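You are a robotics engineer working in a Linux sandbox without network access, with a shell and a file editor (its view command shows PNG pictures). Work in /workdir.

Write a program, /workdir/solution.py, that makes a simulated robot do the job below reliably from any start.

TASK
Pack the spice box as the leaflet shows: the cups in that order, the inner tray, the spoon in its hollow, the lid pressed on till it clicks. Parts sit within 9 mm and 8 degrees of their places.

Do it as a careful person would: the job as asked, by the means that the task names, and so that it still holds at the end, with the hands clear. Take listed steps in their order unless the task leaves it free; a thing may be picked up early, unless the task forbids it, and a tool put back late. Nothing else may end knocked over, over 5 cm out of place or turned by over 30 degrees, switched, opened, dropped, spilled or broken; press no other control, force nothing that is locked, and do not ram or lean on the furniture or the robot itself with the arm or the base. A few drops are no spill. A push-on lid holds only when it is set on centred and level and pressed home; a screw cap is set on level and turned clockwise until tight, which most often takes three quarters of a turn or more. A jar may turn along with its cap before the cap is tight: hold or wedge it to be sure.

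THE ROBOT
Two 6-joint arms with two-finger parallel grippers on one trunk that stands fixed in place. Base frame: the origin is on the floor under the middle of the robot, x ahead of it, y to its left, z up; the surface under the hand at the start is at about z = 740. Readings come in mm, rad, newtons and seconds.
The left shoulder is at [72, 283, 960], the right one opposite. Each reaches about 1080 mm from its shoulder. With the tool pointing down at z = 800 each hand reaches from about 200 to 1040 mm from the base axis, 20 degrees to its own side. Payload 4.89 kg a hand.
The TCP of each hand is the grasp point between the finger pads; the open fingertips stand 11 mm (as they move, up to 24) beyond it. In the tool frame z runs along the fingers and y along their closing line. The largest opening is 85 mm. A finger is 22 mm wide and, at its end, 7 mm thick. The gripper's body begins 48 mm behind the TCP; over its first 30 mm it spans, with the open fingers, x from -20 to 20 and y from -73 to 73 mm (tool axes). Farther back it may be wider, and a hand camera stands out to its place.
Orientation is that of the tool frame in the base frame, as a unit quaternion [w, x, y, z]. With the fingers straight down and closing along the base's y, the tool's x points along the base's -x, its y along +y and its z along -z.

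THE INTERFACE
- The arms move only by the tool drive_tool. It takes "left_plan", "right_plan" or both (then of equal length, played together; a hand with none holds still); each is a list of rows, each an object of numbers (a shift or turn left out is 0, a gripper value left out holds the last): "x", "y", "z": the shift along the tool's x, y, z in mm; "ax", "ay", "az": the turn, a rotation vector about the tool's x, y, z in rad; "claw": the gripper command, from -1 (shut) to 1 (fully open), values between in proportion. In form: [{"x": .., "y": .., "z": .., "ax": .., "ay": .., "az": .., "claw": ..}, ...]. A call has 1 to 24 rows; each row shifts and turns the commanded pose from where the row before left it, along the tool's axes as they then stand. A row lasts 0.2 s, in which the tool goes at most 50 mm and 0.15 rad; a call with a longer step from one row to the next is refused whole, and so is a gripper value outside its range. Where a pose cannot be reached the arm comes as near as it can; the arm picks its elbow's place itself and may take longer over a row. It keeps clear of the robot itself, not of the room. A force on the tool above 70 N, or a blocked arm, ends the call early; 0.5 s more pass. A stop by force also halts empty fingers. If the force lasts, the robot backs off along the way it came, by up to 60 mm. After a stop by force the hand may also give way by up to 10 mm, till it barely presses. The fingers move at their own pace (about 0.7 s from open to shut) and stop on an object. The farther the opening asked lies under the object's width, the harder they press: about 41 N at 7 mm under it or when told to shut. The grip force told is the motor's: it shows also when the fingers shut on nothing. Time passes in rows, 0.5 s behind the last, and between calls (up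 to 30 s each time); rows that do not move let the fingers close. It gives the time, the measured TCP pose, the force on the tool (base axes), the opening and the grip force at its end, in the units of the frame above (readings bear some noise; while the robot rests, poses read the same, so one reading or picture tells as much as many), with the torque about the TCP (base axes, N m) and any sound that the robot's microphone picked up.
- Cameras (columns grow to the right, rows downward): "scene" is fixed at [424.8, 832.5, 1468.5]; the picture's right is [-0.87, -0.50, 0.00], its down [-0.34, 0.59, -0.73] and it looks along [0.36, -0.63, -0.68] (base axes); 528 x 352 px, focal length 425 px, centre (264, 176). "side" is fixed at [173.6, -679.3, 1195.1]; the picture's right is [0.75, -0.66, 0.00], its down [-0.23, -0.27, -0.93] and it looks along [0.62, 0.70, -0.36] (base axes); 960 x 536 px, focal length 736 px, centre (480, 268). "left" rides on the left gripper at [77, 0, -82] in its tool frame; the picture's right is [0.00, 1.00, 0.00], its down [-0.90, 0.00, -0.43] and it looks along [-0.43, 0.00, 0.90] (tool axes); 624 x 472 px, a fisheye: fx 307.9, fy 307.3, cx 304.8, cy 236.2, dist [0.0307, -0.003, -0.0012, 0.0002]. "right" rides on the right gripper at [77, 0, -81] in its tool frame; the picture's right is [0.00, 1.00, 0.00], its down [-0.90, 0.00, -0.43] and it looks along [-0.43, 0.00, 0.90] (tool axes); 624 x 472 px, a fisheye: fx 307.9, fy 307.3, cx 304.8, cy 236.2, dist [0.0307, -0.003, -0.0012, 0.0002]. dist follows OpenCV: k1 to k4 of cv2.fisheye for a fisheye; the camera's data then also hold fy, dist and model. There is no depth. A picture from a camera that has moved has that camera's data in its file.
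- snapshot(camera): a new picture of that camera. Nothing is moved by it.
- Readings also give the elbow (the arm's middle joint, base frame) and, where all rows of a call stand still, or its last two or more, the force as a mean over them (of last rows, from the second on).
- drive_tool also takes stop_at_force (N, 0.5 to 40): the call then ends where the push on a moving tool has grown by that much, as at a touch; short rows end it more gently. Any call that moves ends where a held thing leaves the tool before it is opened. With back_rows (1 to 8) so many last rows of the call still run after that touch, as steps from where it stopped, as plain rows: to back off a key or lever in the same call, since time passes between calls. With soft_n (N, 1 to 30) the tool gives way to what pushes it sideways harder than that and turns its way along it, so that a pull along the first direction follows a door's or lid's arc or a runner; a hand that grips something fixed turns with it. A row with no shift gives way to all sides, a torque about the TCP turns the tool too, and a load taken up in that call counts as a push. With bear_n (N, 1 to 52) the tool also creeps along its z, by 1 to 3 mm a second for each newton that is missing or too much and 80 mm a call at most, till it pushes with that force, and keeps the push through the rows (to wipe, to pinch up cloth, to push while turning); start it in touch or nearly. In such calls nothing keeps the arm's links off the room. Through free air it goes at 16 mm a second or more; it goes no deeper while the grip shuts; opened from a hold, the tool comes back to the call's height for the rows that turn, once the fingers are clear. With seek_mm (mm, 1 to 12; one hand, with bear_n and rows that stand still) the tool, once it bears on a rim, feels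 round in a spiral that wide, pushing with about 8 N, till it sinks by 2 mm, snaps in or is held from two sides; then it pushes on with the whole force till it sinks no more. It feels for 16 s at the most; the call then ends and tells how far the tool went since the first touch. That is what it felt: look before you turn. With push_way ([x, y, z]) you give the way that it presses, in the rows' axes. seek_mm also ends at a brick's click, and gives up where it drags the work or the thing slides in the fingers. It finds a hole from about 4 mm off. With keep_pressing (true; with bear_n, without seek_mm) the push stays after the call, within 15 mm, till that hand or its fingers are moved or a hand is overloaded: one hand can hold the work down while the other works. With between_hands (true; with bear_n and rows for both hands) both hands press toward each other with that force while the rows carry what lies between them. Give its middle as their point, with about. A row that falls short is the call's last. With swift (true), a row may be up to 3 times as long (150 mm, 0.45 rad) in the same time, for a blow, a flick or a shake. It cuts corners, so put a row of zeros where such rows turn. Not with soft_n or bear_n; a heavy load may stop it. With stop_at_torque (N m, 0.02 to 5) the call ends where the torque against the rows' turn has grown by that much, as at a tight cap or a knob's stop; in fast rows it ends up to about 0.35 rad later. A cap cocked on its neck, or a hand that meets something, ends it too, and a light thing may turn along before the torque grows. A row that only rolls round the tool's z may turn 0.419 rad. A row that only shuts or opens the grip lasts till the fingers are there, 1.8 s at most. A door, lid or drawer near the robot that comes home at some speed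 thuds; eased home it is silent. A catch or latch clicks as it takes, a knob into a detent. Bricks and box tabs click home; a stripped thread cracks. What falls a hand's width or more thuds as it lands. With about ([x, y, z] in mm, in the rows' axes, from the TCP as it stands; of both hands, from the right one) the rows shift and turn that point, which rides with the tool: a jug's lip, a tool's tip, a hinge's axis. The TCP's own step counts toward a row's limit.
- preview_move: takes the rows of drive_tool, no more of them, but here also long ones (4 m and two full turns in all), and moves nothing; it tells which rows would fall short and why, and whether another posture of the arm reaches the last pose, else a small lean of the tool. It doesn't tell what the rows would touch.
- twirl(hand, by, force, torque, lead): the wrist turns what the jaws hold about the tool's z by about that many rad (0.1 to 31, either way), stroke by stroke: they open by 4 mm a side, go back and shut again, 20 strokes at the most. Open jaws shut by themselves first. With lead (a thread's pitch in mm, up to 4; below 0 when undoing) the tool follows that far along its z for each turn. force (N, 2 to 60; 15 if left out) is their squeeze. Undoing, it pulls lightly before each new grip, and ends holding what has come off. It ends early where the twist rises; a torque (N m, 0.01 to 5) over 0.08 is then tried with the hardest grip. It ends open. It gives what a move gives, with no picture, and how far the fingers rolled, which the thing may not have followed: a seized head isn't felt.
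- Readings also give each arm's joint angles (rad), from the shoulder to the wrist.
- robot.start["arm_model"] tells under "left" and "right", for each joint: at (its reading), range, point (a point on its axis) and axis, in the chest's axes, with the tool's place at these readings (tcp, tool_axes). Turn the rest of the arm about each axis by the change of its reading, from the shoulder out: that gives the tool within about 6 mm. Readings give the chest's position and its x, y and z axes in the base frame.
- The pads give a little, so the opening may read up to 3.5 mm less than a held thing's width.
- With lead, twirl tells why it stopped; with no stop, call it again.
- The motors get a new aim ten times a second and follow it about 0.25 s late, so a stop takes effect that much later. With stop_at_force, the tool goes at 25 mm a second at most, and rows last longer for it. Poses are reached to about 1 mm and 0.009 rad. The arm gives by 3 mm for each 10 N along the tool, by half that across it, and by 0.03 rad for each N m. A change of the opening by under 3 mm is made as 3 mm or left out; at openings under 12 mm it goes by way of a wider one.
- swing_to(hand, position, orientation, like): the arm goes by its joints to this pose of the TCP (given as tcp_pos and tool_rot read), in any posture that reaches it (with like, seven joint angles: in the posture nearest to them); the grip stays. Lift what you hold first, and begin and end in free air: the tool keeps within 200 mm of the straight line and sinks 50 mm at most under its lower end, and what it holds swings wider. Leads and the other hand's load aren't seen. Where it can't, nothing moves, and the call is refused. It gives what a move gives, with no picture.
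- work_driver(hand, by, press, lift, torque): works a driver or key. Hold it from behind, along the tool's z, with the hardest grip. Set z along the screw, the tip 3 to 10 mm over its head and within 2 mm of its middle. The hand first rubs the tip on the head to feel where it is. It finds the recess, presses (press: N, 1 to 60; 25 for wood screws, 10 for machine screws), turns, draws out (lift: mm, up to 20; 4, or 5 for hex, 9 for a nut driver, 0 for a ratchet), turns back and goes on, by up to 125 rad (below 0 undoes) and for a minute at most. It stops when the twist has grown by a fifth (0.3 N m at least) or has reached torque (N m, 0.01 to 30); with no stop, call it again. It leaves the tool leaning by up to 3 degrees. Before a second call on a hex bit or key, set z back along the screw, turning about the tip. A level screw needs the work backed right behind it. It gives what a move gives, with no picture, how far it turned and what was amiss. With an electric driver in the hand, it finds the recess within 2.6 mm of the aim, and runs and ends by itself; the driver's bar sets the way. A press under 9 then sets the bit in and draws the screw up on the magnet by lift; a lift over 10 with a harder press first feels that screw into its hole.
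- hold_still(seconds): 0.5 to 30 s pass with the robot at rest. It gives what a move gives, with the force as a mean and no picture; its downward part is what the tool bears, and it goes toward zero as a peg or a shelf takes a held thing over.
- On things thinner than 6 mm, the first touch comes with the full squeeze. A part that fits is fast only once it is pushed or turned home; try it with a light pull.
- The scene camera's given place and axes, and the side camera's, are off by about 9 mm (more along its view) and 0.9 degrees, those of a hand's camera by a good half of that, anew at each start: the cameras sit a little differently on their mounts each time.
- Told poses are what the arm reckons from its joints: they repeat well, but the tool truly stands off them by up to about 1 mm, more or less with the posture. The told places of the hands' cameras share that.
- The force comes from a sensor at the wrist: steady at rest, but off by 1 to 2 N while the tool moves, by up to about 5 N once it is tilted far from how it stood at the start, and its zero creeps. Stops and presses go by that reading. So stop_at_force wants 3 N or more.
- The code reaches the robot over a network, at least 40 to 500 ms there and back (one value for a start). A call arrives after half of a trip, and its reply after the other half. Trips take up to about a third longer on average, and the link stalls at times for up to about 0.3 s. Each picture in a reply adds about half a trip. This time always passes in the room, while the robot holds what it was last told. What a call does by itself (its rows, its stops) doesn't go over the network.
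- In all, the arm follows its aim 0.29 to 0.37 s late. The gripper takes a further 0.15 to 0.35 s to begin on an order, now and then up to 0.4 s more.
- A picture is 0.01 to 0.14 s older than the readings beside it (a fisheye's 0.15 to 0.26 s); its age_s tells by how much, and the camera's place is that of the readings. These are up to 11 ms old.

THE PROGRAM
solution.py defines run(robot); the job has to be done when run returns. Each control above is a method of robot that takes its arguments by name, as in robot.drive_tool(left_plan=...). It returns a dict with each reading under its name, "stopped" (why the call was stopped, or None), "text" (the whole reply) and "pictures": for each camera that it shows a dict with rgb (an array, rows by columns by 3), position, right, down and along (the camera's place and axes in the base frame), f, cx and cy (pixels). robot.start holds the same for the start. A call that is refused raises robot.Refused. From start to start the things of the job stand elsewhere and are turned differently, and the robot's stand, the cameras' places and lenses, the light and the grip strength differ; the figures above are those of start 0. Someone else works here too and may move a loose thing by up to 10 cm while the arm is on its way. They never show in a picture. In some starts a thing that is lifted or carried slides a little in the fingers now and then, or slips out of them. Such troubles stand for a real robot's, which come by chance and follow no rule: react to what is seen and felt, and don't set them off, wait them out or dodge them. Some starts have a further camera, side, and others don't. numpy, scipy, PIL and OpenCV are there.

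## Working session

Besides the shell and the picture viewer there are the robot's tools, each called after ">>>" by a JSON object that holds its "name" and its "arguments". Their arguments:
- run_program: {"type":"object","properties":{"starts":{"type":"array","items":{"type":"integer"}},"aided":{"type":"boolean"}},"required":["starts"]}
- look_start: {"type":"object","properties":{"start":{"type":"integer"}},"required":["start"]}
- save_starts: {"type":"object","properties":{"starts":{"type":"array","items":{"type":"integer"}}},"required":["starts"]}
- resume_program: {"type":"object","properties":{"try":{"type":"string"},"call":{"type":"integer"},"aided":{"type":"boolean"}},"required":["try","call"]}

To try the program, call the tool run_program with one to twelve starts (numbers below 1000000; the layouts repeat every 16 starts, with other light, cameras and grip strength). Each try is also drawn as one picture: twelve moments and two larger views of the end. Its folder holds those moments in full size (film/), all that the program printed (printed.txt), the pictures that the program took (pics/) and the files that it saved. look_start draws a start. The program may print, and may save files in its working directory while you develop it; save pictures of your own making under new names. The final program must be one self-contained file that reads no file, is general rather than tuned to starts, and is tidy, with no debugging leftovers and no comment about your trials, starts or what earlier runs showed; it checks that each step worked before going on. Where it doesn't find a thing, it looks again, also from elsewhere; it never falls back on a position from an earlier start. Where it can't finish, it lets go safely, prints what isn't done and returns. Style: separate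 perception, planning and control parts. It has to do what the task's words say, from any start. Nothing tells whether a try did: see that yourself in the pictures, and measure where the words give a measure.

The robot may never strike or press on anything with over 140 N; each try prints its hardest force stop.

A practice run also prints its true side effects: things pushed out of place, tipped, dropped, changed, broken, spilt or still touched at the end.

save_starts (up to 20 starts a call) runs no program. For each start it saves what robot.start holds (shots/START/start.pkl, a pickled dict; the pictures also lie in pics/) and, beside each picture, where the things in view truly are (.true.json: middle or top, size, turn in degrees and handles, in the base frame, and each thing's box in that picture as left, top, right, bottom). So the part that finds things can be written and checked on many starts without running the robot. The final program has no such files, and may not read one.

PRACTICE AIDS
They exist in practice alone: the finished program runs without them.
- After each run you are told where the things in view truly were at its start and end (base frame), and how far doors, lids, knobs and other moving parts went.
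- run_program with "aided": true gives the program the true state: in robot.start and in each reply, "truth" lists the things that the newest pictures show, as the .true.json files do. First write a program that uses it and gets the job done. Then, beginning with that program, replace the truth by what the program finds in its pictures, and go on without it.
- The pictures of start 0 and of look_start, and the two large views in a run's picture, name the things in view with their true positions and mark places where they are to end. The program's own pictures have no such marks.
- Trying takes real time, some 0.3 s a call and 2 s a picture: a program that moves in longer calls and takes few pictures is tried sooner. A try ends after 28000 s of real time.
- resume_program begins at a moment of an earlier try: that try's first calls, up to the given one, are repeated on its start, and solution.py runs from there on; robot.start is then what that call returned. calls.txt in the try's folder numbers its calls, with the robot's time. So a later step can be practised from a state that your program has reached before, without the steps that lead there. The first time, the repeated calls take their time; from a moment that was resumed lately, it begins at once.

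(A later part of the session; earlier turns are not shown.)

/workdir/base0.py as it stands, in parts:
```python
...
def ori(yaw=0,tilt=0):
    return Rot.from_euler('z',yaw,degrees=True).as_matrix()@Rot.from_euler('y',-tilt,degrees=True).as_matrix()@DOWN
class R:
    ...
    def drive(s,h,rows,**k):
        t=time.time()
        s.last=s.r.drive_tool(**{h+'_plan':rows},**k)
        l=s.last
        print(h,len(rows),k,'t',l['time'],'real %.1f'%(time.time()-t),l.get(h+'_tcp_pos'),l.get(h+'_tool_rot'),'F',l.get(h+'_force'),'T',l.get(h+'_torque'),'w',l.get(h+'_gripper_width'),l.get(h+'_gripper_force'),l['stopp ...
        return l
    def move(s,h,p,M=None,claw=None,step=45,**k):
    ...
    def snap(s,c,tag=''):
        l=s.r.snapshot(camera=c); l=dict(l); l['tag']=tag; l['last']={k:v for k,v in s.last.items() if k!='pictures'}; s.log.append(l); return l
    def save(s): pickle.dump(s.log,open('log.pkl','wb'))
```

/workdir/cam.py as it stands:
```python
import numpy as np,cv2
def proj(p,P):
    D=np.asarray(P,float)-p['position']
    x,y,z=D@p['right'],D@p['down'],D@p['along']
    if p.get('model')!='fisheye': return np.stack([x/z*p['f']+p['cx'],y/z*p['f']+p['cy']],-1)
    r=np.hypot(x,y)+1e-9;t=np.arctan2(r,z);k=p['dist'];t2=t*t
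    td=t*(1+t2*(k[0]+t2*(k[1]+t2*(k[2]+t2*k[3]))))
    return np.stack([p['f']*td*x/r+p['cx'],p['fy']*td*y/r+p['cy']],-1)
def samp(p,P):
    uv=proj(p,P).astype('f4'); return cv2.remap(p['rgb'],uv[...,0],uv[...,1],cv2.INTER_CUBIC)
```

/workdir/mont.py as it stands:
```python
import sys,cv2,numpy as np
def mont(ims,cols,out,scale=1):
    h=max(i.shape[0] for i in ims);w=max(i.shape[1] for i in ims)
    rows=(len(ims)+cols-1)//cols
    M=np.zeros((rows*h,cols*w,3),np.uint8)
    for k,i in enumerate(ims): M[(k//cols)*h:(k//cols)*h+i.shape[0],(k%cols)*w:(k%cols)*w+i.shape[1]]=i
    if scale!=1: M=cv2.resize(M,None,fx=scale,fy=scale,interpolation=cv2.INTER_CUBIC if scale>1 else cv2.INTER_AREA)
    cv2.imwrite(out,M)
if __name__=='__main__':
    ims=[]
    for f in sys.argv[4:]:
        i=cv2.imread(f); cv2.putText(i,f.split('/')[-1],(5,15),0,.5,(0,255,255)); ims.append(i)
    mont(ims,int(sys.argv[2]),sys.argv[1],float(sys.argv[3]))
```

>>> {"name": "run_program", "arguments": {"starts": [0], "aided": true}}

```text
start 0: the program ran to its end; ended at 150 s after 91 calls; force stops 0; side effects: none; picture: runs/003_start0/film.png
truly, at the start (base frame, mm): round spice box middle [765.0, 116.0, 776.0], turned -79.0 degrees; white salt cup middle [801.0, -374.0, 764.0], turned -177.0 degrees; yellow turmeric cup middle [732.0, 534.0, 764.0], turned 99.0 degrees; red chilli powder cup middle [993.0, -150.0, 764.0], turned 7.0 degrees; green fennel seed cup middle [906.0, -379.0, 764.0], turned -158.0 degrees; black mustard seed cup middle [973.0, 397.0, 764.0], turned -67.0 degrees; orange sambar powder cup middle [835.0, 453.0, 764.0], turned -172.0 degrees; brown cumin cup middle [944.0, 69.0, 764.0], turned -2.0 degrees; inner tray middle [692.0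, 351.0, 749.0], turned 179.0 degrees; spice spoon middle [966.0, 508.0, 745.0], turned -122.0 degrees; spice box lid middle [722.0, -153.0, 759.0], turned -18.0 degrees
truly, at the end (base frame, mm): round spice box middle [765.0, 116.0, 776.0], turned -79.0 degrees; white salt cup middle [801.0, -374.0, 764.0], turned -177.0 degrees; yellow turmeric cup middle [732.0, 534.0, 764.0], turned 99.0 degrees; red chilli powder cup middle [993.0, -150.0, 764.0], turned 7.0 degrees; green fennel seed cup middle [906.0, -379.0, 764.0], turned -158.0 degrees; black mustard seed cup middle [973.0, 397.0, 764.0], turned -67.0 degrees; orange sambar powder cup middle [835.0, 453.0, 764.0], turned -172.0 degrees; brown cumin cup middle [944.0, 69.0, 764.0], turned -2.0 degrees; inner tray middle [692.0, 351.0, 749.0], turned 179.0 degrees; spice spoon middle [966.0, 508.0, 745.0], turned -122.0 degrees; spice box lid middle [722.0, -153.0, 759.0], turned -18.0 degrees
 w 85.3 0.1 None [] None
right 2 {} t 121.9 real 0.6 [778.2, 124.3, 954.1] [-0.006, 0.48, 0.877, 0.021] F [-0.4, 0.6, -0.6] T [-0.08, -0.06, 0.0] w 85.3 0.0 None [] None
goal [782.3 126.  960. ]
right 12 {} t 125.2 real 1.4 [782.7, 125.7, 959.8] [0.209, -0.252, 0.943, 0.058] F [0.2, 0.8, -1.8] T [-0.06, -0.06, -0.06] w 85.3 0.1 None [] None
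right 2 {} t 126.5 real 0.6 [782.7, 125.9, 959.6] [0.209, -0.252, 0.943, 0.058] F [0.1, 1.1, -2.0] T [-0.09, -0.08, -0.08] w 85.3 0.0 None [] None
right 4 {} t 129.3 real 1.1 [782.7, 125.8, 959.6] [0.209, -0.252, 0.943, 0.058] F [0.1, 0.9, -2.2] T [-0.07, -0.09, -0.07] w 13.9 0.1 None [] None
goal [ 600. -400.  900.]
right 13 {} t 132.8 real 1.6 [600.5, -400.4, 901.2] [0.001, -0.001, 1.0, 0.001] F [0.4, 0.4, -0.5] T [-0.05, 0.06, 0.01] w 13.9 0.1 None [] None
right 2 {} t 134.1 real 0.6 [600.8, -400.1, 901.1] [0.001, -0.002, 1.0, -0.001] F [0.3, 0.6, -0.8] T [-0.07, 0.05, 0.01] w 13.9 0.0 None [] None
goal [ 600. -400.  775.]
right 3 {} t 135.5 real 0.7 [599.7, -400.1, 775.2] [0.0, -0.002, 1.0, -0.001] F [0.1, 0.2, -0.1] T [-0.02, 0.02, 0.0] w 13.9 0.0 None [] None
right 2 {} t 136.8 real 0.6 [599.5, -400.2, 775.1] [0.001, -0.002, 1.0, -0.001] F [0.0, 0.3, 0.1] T [-0.04, 0.0, 0.01] w 13.9 0.1 None [] None
goal [ 600. -400.  755.]
right 21 {'stop_at_force': 4} t 140.4 real 1.6 [599.4, -400.1, 764.3] [-0.002, 0.002, 1.0, 0.002] F [-0.2, -0.1, 0.9] T [0.0, -0.02, 0.02] w 13.9 0.0 stopped in row 14 (right hand): the force on the tool changed by as much as was asked; the commanded pose now lies on the row's line, as far along as the tool got [] None
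right 3 {} t 141.9 real 0.8 [599.4, -400.2, 764.3] [-0.002, 0.002, 1.0, 0.003] F [-0.2, -0.3, 0.1] T [0.05, -0.02, 0.01] w 13.9 0.0 None [] None
right 4 {} t 143.6 real 0.8 [599.4, -400.2, 764.2] [-0.001, 0.002, 1.0, 0.002] F [-0.5, -0.4, 2.4] T [0.03, 0.0, 0.01] w 13.9 0.1 None [] None
right 4 {} t 145.2 real 0.8 [599.4, -400.1, 764.2] [-0.001, 0.002, 1.0, 0.002] F [-1.5, -0.1, 4.9] T [-0.01, -0.03, 0.01] w 13.9 0.0 None [] None
right 4 {} t 146.9 real 0.8 [599.4, -400.1, 764.2] [-0.001, 0.002, 1.0, 0.001] F [-2.1, 0.2, 7.4] T [-0.05, -0.01, 0.01] w 13.9 0.0 None [] None
goal [ 600. -400.  900.]
right 4 {} t 148.9 real 0.8 [600.6, -400.4, 896.8] [-0.002, 0.002, 1.0, 0.003] F [-0.2, 0.2, -0.9] T [-0.03, -0.03, 0.0] w 13.9 0.1 None [] None
right 2 {} t 150.2 real 0.6 [600.6, -399.9, 896.8] [-0.002, 0.002, 1.0, 0.003] F [0.1, 0.2, -0.6] T [-0.03, 0.02, 0.0] w 13.9 0.1 None [] None
```

```bash
cd /workdir; ls runs; head -32 runs/003_start0/printed.txt | cut -c1-100; tail -12 runs/003_start0/printed.txt | cut -c1-300
```

```text
002_start0
003_start0
goal [720. 116. 900.]
left 8 {} t 2.4 real 1.1 [719.0, 116.6, 899.2] [-0.002, 0.001, 1.0, 0.001] F [0.0, -0.4, -0.4] T [0.
left 2 {} t 3.7 real 0.6 [719.0, 116.5, 900.1] [0.0, 0.0, 1.0, 0.0] F [0.1, 0.0, -0.2] T [-0.01, 0.0
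left 4 {} t 5.4 real 0.7 [719.0, 116.5, 900.1] [0.0, 0.0, 1.0, 0.0] F [0.3, 0.0, -0.1] T [0.0, 0.06,
left 4 {} t 7.1 real 0.8 [719.0, 116.5, 900.1] [0.0, 0.0, 1.0, 0.0] F [0.2, -0.1, -0.3] T [0.01, 0.0
left 3 {} t 8.6 real 0.6 [719.0, 116.6, 900.1] [0.0, 0.0, 1.0, 0.0] F [0.3, -0.1, -0.2] T [0.0, 0.05
left 3 {} t 10.0 real 0.6 [719.0, 116.6, 900.1] [0.0, 0.0, 1.0, 0.0] F [0.2, 0.0, -0.1] T [-0.01, 0.
left 3 {} t 11.5 real 0.6 [719.0, 116.5, 900.1] [0.0, 0.0, 1.0, 0.0] F [0.2, 0.0, -0.2] T [-0.01, 0.
left 3 {} t 13.0 real 0.7 [718.5, 116.4, 899.8] [0.0, 0.0, 1.0, 0.0] F [0.9, 0.1, -0.3] T [-0.02, 0.
left 3 {} t 14.5 real 0.6 [718.5, 116.4, 899.8] [0.0, 0.0, 1.0, 0.0] F [0.5, 0.1, -0.4] T [-0.01, 0.
left 3 {} t 15.9 real 0.7 [718.5, 116.4, 899.8] [0.0, 0.0, 1.0, 0.0] F [0.6, 0.1, -0.2] T [-0.01, 0.
left 3 {} t 17.4 real 0.6 [718.5, 116.4, 899.8] [0.0, 0.0, 1.0, 0.0] F [0.6, 0.1, -0.3] T [0.0, 0.09
left 3 {} t 18.9 real 0.7 [718.5, 116.4, 899.8] [0.0, 0.0, 1.0, 0.0] F [0.6, 0.1, -0.1] T [-0.01, 0.
left 3 {} t 20.4 real 0.6 [718.5, 116.4, 899.8] [0.0, 0.0, 1.0, 0.0] F [0.7, 0.1, -0.2] T [-0.02, 0.
left 3 {} t 21.8 real 0.6 [718.5, 116.4, 899.8] [0.0, 0.0, 1.0, 0.0] F [0.8, 0.2, -0.1] T [-0.03, 0.
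left 3 {} t 23.3 real 0.6 [719.3, 117.1, 899.8] [0.0, 0.0, 1.0, 0.0] F [0.4, -0.1, -0.7] T [0.01, 0.
left 3 {} t 24.8 real 0.7 [719.3, 117.1, 899.9] [0.0, 0.0, 1.0, 0.0] F [0.4, -0.1, -0.6] T [0.01, 0.
left 3 {} t 26.3 real 0.6 [719.3, 117.1, 899.9] [0.0, 0.0, 1.0, 0.0] F [0.5, 0.1, -0.6] T [-0.03, 0.
left 3 {} t 27.7 real 0.6 [719.3, 117.1, 899.9] [0.0, 0.0, 1.0, 0.0] F [0.4, 0.0, -0.7] T [-0.01, 0.
left 3 {} t 29.2 real 0.6 [719.8, 117.9, 900.0] [0.0, 0.0, 1.0, 0.0] F [0.3, -0.3, 0.0] T [0.04, 0.0
left 3 {} t 30.7 real 0.7 [719.8, 117.9, 900.0] [0.0, 0.0, 1.0, 0.0] F [0.4, -0.3, -0.1] T [0.03, 0.
left 3 {} t 32.2 real 0.6 [719.8, 118.0, 900.0] [0.0, 0.0, 1.0, 0.0] F [0.3, -0.4, -0.1] T [0.05, 0.
left 3 {} t 33.7 real 0.6 [719.8, 118.0, 900.0] [0.0, 0.0, 1.0, 0.0] F [0.3, -0.3, -0.2] T [0.03, 0.
left 3 {} t 35.1 real 0.6 [720.0, 117.2, 899.9] [0.0, 0.0, 1.0, 0.0] F [0.2, 0.3, -0.5] T [-0.05, 0.
left 3 {} t 36.6 real 0.7 [718.9, 116.8, 899.9] [0.0, 0.0, 1.0, 0.0] F [0.2, 0.1, 0.1] T [-0.02, 0.0
left 3 {} t 38.1 real 0.7 [719.3, 156.6, 900.0] [0.0, 0.0, 1.0, 0.0] F [0.1, 0.3, -0.2] T [-0.05, -0
left 3 {} t 39.6 real 0.7 [719.5, 116.3, 899.9] [0.0, 0.0, 1.0, 0.0] F [0.2, 0.2, -0.4] T [-0.04, 0.
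left 3 {} t 41.0 real 0.7 [719.7, 156.7, 900.1] [0.0, 0.0, 1.0, 0.0] F [0.6, -0.4, -0.4] T [0.05, 0.
left 3 {} t 42.5 real 0.8 [719.5, 116.0, 899.9] [0.0, 0.001, 1.0, 0.0] F [1.1, 0.2, -0.3] T [-0.02, 
left 3 {} t 44.0 real 0.7 [719.2, 156.9, 899.6] [0.0, 0.0, 1.0, 0.0] F [0.3, 0.0, -0.1] T [0.01, 0.0
left 3 {} t 45.5 real 0.6 [719.1, 115.8, 900.2] [0.0, 0.001, 1.0, 0.0] F [-0.1, 0.5, -0.9] T [-0.06,
goal [ 500. -520. 1050.]
goal [ 600. -400.  775.]
right 3 {} t 135.5 real 0.7 [599.7, -400.1, 775.2] [0.0, -0.002, 1.0, -0.001] F [0.1, 0.2, -0.1] T [-0.02, 0.02, 0.0] w 13.9 0.0 None [] None
right 2 {} t 136.8 real 0.6 [599.5, -400.2, 775.1] [0.001, -0.002, 1.0, -0.001] F [0.0, 0.3, 0.1] T [-0.04, 0.0, 0.01] w 13.9 0.1 None [] None
goal [ 600. -400.  755.]
right 21 {'stop_at_force': 4} t 140.4 real 1.6 [599.4, -400.1, 764.3] [-0.002, 0.002, 1.0, 0.002] F [-0.2, -0.1, 0.9] T [0.0, -0.02, 0.02] w 13.9 0.0 stopped in row 14 (right hand): the force on the tool changed by as much as was asked; the commanded pose now lies on the row's line, as far along as 
right 3 {} t 141.9 real 0.8 [599.4, -400.2, 764.3] [-0.002, 0.002, 1.0, 0.003] F [-0.2, -0.3, 0.1] T [0.05, -0.02, 0.01] w 13.9 0.0 None [] None
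right 4 {} t 143.6 real 0.8 [599.4, -400.2, 764.2] [-0.001, 0.002, 1.0, 0.002] F [-0.5, -0.4, 2.4] T [0.03, 0.0, 0.01] w 13.9 0.1 None [] None
right 4 {} t 145.2 real 0.8 [599.4, -400.1, 764.2] [-0.001, 0.002, 1.0, 0.002] F [-1.5, -0.1, 4.9] T [-0.01, -0.03, 0.01] w 13.9 0.0 None [] None
right 4 {} t 146.9 real 0.8 [599.4, -400.1, 764.2] [-0.001, 0.002, 1.0, 0.001] F [-2.1, 0.2, 7.4] T [-0.05, -0.01, 0.01] w 13.9 0.0 None [] None
goal [ 600. -400.  900.]
right 4 {} t 148.9 real 0.8 [600.6, -400.4, 896.8] [-0.002, 0.002, 1.0, 0.003] F [-0.2, 0.2, -0.9] T [-0.03, -0.03, 0.0] w 13.9 0.1 None [] None
right 2 {} t 150.2 real 0.6 [600.6, -399.9, 896.8] [-0.002, 0.002, 1.0, 0.003] F [0.1, 0.2, -0.6] T [-0.03, 0.02, 0.0] w 13.9 0.1 None [] None
```

```bash
cd /workdir; cat > cal0.py <<'E'
import pickle,numpy as np,cv2,sys
from cam import *
from mont import mont
from scipy.optimize import least_squares
from scipy.spatial.transform import Rotation as Rot
from scipy.ndimage import gaussian_filter1d
L=[l for l in pickle.load(open('runs/003_start0/log.pkl','rb')) if l['tag']=='cal']
def corr(p,x):
    A=np.stack([p['right'],p['down'],p['along']],1)
    q=dict(p); q['position']=p['position']+A@x[:3]; B=A@Rot.from_rotvec(x[3:6]/1000).as_matrix()
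    q['right'],q['down'],q['along']=B.T
    if len(x)>10: q['f']=p['f']*(1+x[10]/1000);q['fy']=p['fy']*(1+x[10]/1000);q['cx']=p['cx']+x[11];q['cy']=p['cy']+x[12]
    return q
ang=np.linspace(0,2*np.pi,120,endpoint=False)
def ring(c,r,a=ang): return c+r*np.stack([np.cos(a),np.sin(a),0*a],-1)
def edges(p,c,r,w):
    im=p['rgb'].astype('f4'); S=im[...,2]-.5*im[...,0]
    uv=proj(p,ring(c,r)); t=proj(p,ring(c,r,ang+.01))-uv; n=np.stack([t[:,1],-t[:,0]],1); n/=np.linalg.norm(n,axis=1)[:,None]
    n*=np.sign(((proj(p,ring(c,r+1))-uv)*n).sum(1))[:,None]
    s=np.arange(-w,w+.01,.1); Q=(uv[:,None]+s[None,:,None]*n[:,None]).astype('f4')
    v=cv2.remap(S,Q[...,0],Q[...,1],cv2.INTER_LINEAR,borderMode=cv2.BORDER_REPLICATE); g=-gaussian_filter1d(v,7,axis=1,order=1,mode='nearest')*10
    k=g.argmax(1); ok=(g.max(1)>5)&(uv[:,1]>3)&(uv[:,1]<290)
    return uv+s[k][:,None]*n,n,ok
ims=[]
for h in('left','right'):
  for nx in (10,13):
    P=[l['pictures'][h] for l in L if h in l['pictures']]
    x=np.r_[np.zeros(6),765,116,812,92.5,np.zeros(nx-10)]
    for w in(20,8,3,3):
        E=[edges(corr(p,x),x[6:9],x[9],w) for p in P]
        def res(x,sp=False):
            r=[((proj(corr(p,x),ring(x[6:9],x[9]))-e)*n).sum(1)[ok] for p,(e,n,ok) in zip(P,E)]
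            return r if sp else np.concatenate(r)
        x=least_squares(res,x,loss='soft_l1',f_scale=.5).x
    print(h,x.round(2),[(len(r),round(1.48*np.median(abs(r)),2)) for r in res(x,1)])
    for p,(e,n,ok) in zip(P,E):
        f=lambda c:((proj(corr(p,x),ring(c,x[9]))-e)*n).sum(1)[ok]
        s=least_squares(f,x[6:9],loss='soft_l1',f_scale=.5); print('   ',s.x.round(2),round(1.48*np.median(abs(s.fun)),2))
  ims+=[p['rgb'][...,::-1] for p in P]
mont(ims,5,'v/a.png',.6)
E
python3 cal0.py
```

```text
left [-2.6100e+00 -1.7800e+00  3.2600e+00 -3.4000e-01 -3.4300e+00 -8.2600e+00
  7.6525e+02  1.1601e+02  8.1231e+02  9.1630e+01] [(82, np.float64(0.37)), (77, np.float64(0.16)), (98, np.float64(0.15)), (97, np.float64(0.44)), (77, np.float64(0.3)), (60, np.float64(0.15)), (89, np.float64(0.29))]
    [765.31 115.88 812.19] 0.07
    [765.22 116.13 812.46] 0.11
    [765.18 116.17 812.24] 0.22
    [764.84 115.98 812.73] 0.18
    [765.36 115.9  812.59] 0.11
    [765.15 115.97 812.82] 0.1
    [765.23 116.1  812.09] 0.21
left [ -2.64  -1.87   2.95  14.5   -6.06  -8.76 765.25 116.01 812.22  91.64
   2.87  -0.87  -4.62] [(82, np.float64(0.29)), (77, np.float64(0.15)), (98, np.float64(0.29)), (97, np.float64(0.44)), (77, np.float64(0.3)), (61, np.float64(0.15)), (89, np.float64(0.29))]
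    [765.25 115.9  812.08] 0.1
    [765.23 116.07 812.3 ] 0.12
    [765.21 116.22 811.93] 0.21
    [764.87 115.93 812.4 ] 0.19
    [765.38 115.94 812.43] 0.12
    [765.29 115.97 812.28] 0.12
    [765.12 116.13 812.27] 0.24
right [ 1.6000e-01  1.8800e+00 -3.1200e+00 -3.3800e+00 -8.3600e+00  6.8000e-01
  7.6489e+02  1.1619e+02  8.1209e+02  9.1730e+01] [(83, np.float64(0.28)), (79, np.float64(0.15)), (101, np.float64(0.3)), (101, np.float64(0.15)), (80, np.float64(0.22)), (62, np.float64(0.3)), (89, np.float64(0.29))]
    [764.98 116.3  812.2 ] 0.13
    [764.99 116.25 811.9 ] 0.29
    [764.75 116.22 812.42] 0.26
    [764.86 116.09 812.27] 0.13
    [764.86 116.05 812.2 ] 0.09
    [764.93 116.18 812.46] 0.08
    [764.75 116.14 811.81] 0.2
right [ 1.8000e-01  2.2100e+00 -3.9500e+00  6.0200e+00 -5.4700e+00  8.1000e-01
  7.6485e+02  1.1617e+02  8.1230e+02  9.1560e+01  5.5900e+00  9.1000e-01
 -2.5500e+00] [(83, np.float64(0.29)), (79, np.float64(0.16)), (101, np.float64(0.29)), (101, np.float64(0.16)), (80, np.float64(0.15)), (62, np.float64(0.15)), (89, np.float64(0.15))]
    [764.92 116.28 812.42] 0.17
    [765.01 116.17 812.05] 0.26
    [764.71 116.26 812.34] 0.25
    [764.86 116.04 812.24] 0.13
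    [764.81 116.11 812.39] 0.09
    [764.95 116.24 812.27] 0.08
    [764.7  116.07 812.31] 0.22
```

View /workdir/v/a.png

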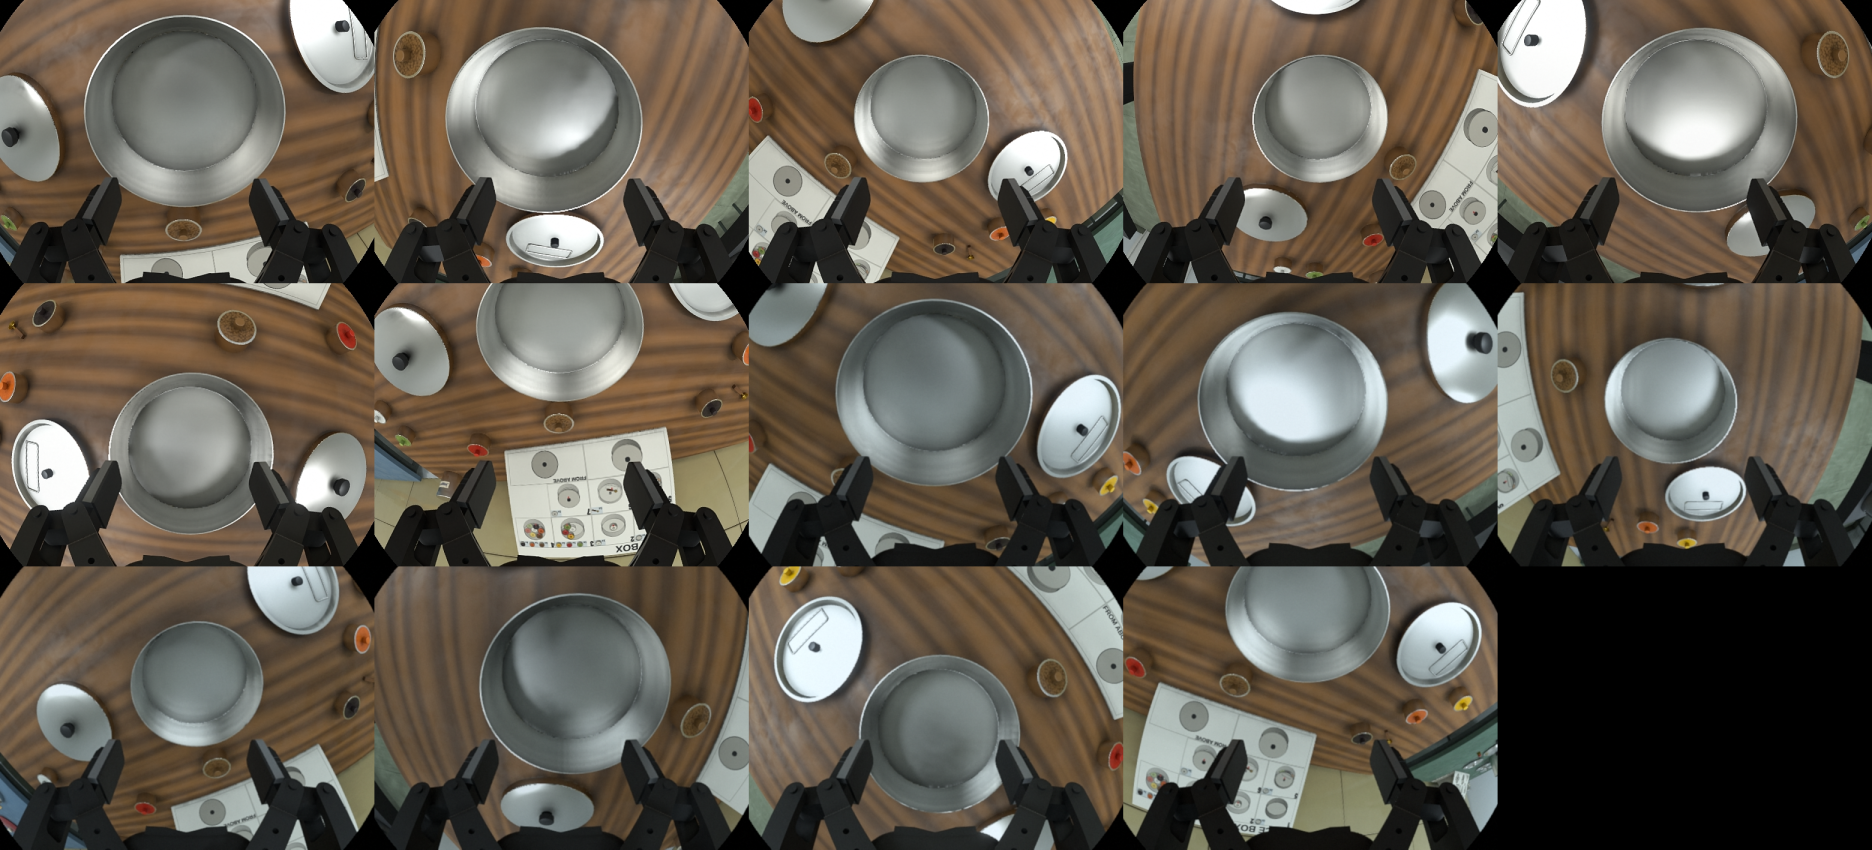

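```bash
cd /workdir; cat > geo0.py <<'E'
import pickle,numpy as np,cv2,sys
from cam import *
from mont import mont
from scipy.spatial.transform import Rotation as Rot
from scipy.ndimage import maximum_filter
from scipy.optimize import minimize
L=pickle.load(open('runs/003_start0/log.pkl','rb'))+pickle.load(open('runs/002_start0/log.pkl','rb'))
X={'left':np.array([-2.61,-1.78,3.26,-.34,-3.43,-8.26]),'right':np.array([.16,1.88,-3.12,-3.38,-8.36,.68])}
def corr(p,x):
    A=np.stack([p['right'],p['down'],p['along']],1)
    q=dict(p); q['position']=p['position']+A@x[:3]; B=A@Rot.from_rotvec(x[3:6]/1000).as_matrix()
    q['right'],q['down'],q['along']=B.T
    return q
V=[]
for l in L:
    for h,p in l['pictures'].items():
        if h in X: q=corr(p,X[h]); q['T']={t['name']:t for t in l['truth']}; q['tag']=l['tag']; V.append(q)
if __name__=='__main__':
  a=np.linspace(0,2*np.pi,90,endpoint=False)
  def score(vs,c,rs,z):
    tot=0;n=0
    for p in vs:
        P=np.stack([c[0]+rs[:,None]*np.cos(a),c[1]+rs[:,None]*np.sin(a),z+0*rs[:,None]*a],-1)
        uv=proj(p,P).astype('f4'); ok=(uv[...,1]<340)&(uv[...,1]>2)&(abs(uv[...,0]-312)<300)
        tot=tot+(cv2.remap(p['g'],uv[...,0],uv[...,1],cv2.INTER_LINEAR)*ok).sum(1); n=n+ok.sum(1)
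    return tot/n
  for p in V:
    im=p['rgb'].astype('f4'); p['g']=np.sqrt(np.sqrt((cv2.Sobel(im,-1,1,0)**2+cv2.Sobel(im,-1,0,1)**2).sum(2)))
  out=[]
  for name,c,rr,zz in (('orange sambar powder cup',(835,453),(3,33),(735,795)),('brown cumin cup',(944,69),(3,33),(735,795)),('inner tray',(692,351),(3,100),(735,770)),('spice box lid',(722,-153),(3,100),(735,785)),('round spice box',(765,116),(80,100),(735,820))):
    vs=[p for p in V if name in p['T'] and tuple(p['T'][name]['centre'][:2])==c and np.linalg.norm(p['position'][:2]-c)<290 and proj(p,[*c,770])[1]<320]
    rs=np.arange(*rr,.25); zs=np.arange(*zz,.25)
    S=np.array([score(vs,c,rs,z) for z in zs])
    pk=np.argwhere(S==maximum_filter(S,9)); pk=sorted(pk,key=lambda k:-S[tuple(k)])[:12]
    print(name,len(vs),[(float(rs[j]),float(zs[i]),round(float(S[i,j]),1)) for i,j in pk])
    out.append(cv2.cvtColor(((S-S.min())/np.ptp(S)*255).astype('u1')[::-1],cv2.COLOR_GRAY2BGR))
  def top(p,c,z,half,yaw,s=4):
    u,v=np.meshgrid(np.arange(-half[0],half[0],1/s),np.arange(half[1],-half[1],-1/s)); t=np.radians(yaw)
    return samp(p,np.stack([c[0]+u*np.cos(t)-v*np.sin(t),c[1]+u*np.sin(t)+v*np.cos(t),z+0*u],-1))[...,::-1]
  t=[p for p in V if p['tag']=='tray'][0]
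  out.append(top(t,(692.8,399),744,(50,40),179))
  for p in V:
    if p['tag']=='spoon': out.append(top(p,(966,508),749,(50,40),-122))
  mont(out,4,'v/a.png')
E
python3 geo0.py
```

```text
orange sambar powder cup 7 [(28.5, 775.25, 24.0), (25.5, 775.25, 19.7), (27.5, 772.0, 16.6), (6.75, 788.75, 14.2), (21.75, 787.25, 10.9), (21.25, 759.25, 10.4), (23.25, 755.0, 10.2), (24.0, 757.75, 10.2), (21.0, 784.5, 10.1), (20.0, 756.0, 10.1), (17.0, 794.75, 9.9), (22.0, 750.5, 9.8)]
brown cumin cup 13 [(28.5, 774.5, 18.7), (25.5, 774.75, 17.8), (3.0, 743.0, 12.8), (6.75, 788.25, 12.5), (21.5, 765.25, 12.0), (3.0, 747.5, 12.0), (8.75, 791.0, 11.5), (15.25, 758.0, 11.4), (13.0, 755.0, 11.3), (9.0, 750.0, 11.2), (11.25, 752.75, 11.1), (10.75, 742.0, 10.0)]
inner tray 13 [(92.25, 758.75, 26.8), (7.75, 758.25, 23.2), (8.0, 744.5, 22.3), (3.0, 766.5, 17.5), (3.0, 735.75, 17.4), (5.25, 768.75, 15.7), (83.0, 743.5, 14.9), (85.75, 758.75, 14.9), (84.0, 765.5, 11.7), (3.0, 753.25, 11.7), (16.75, 756.25, 9.7), (78.5, 766.25, 9.7)]
spice box lid 13 [(94.0, 755.0, 21.2), (14.5, 776.25, 15.1), (15.25, 765.25, 10.3), (3.0, 735.0, 9.2), (96.0, 742.0, 8.7), (16.25, 754.75, 8.6), (7.0, 739.0, 8.5), (8.75, 740.5, 8.5), (14.75, 748.0, 8.5), (13.5, 745.0, 8.4), (3.25, 746.75, 7.0), (3.0, 766.25, 6.8)]
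round spice box 20 [(91.5, 812.75, 21.5), (89.75, 744.25, 11.5), (93.5, 746.25, 6.5), (86.25, 741.5, 6.1), (80.75, 785.0, 5.9), (93.0, 768.75, 5.5), (99.75, 749.5, 5.4), (82.75, 804.25, 5.4), (99.75, 819.75, 4.5), (95.75, 817.0, 4.5)]
```

View /workdir/v/a.png

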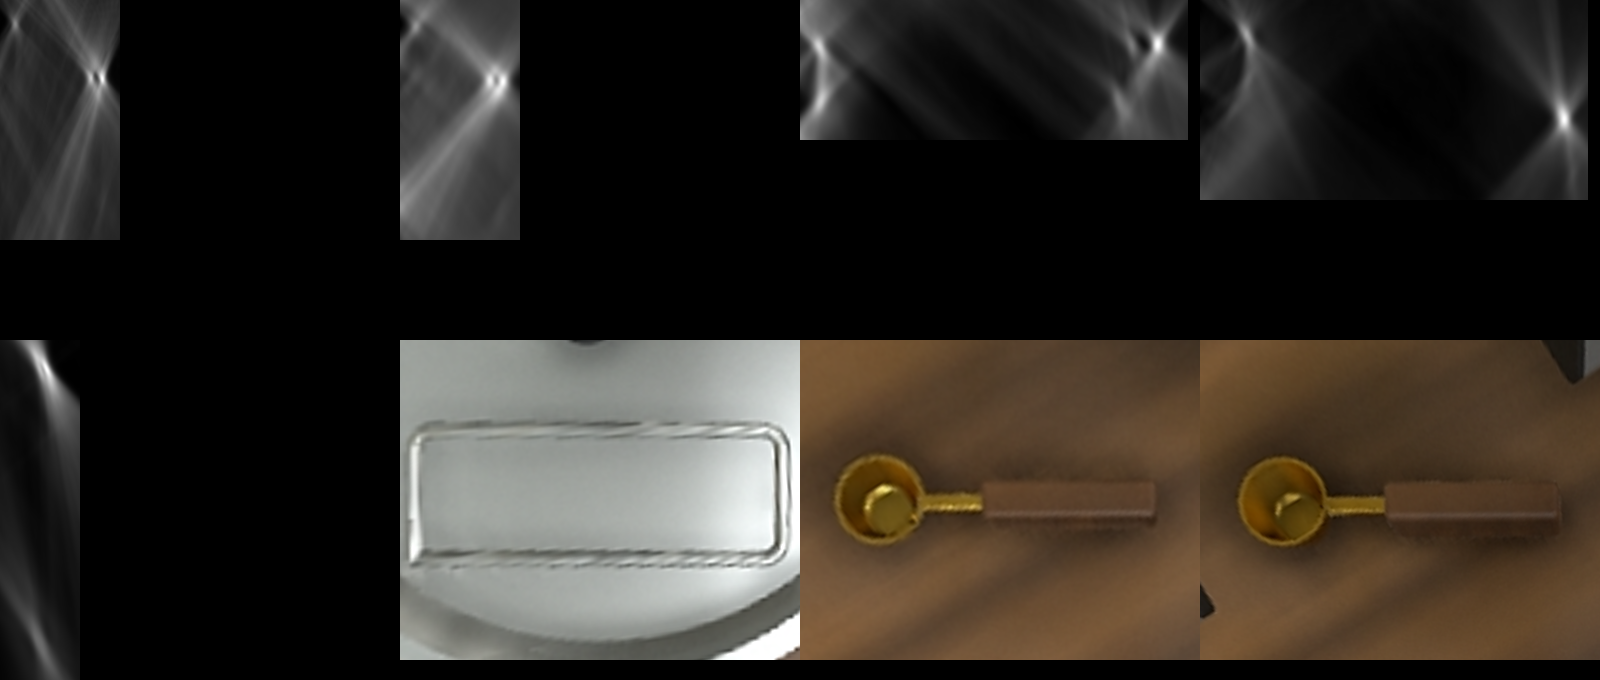

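```bash
cd /workdir; df -h . | tail -1; cat base0.py > solution.py; cat >> solution.py <<'E'
def run(robot):
    r=R(robot)
    import io,contextlib
    with contextlib.redirect_stdout(io.StringIO()):
      for h,s in (('right',-1),('left',1)): r.move(h,[480,s*520,1060],ori())
      for h,s in (('left',1),('right',-1)):
        for p,yaw,t in (((700,420,1060),0,0),((880,450,1040),0,10),((860,130,1040),-10,10),((690,120,1060),0,0),((860,60,1040),0,50)):
            r.move(h,[p[0],s*p[1],p[2]],ori(s*yaw,t)); r.drive(h,[{}]); r.snap(h,'survey')
        r.move(h,[480,s*520,1060],ori())
    r.save()
E
```

```text
/dev/vda        252G  1.5G   80G   2% /
```

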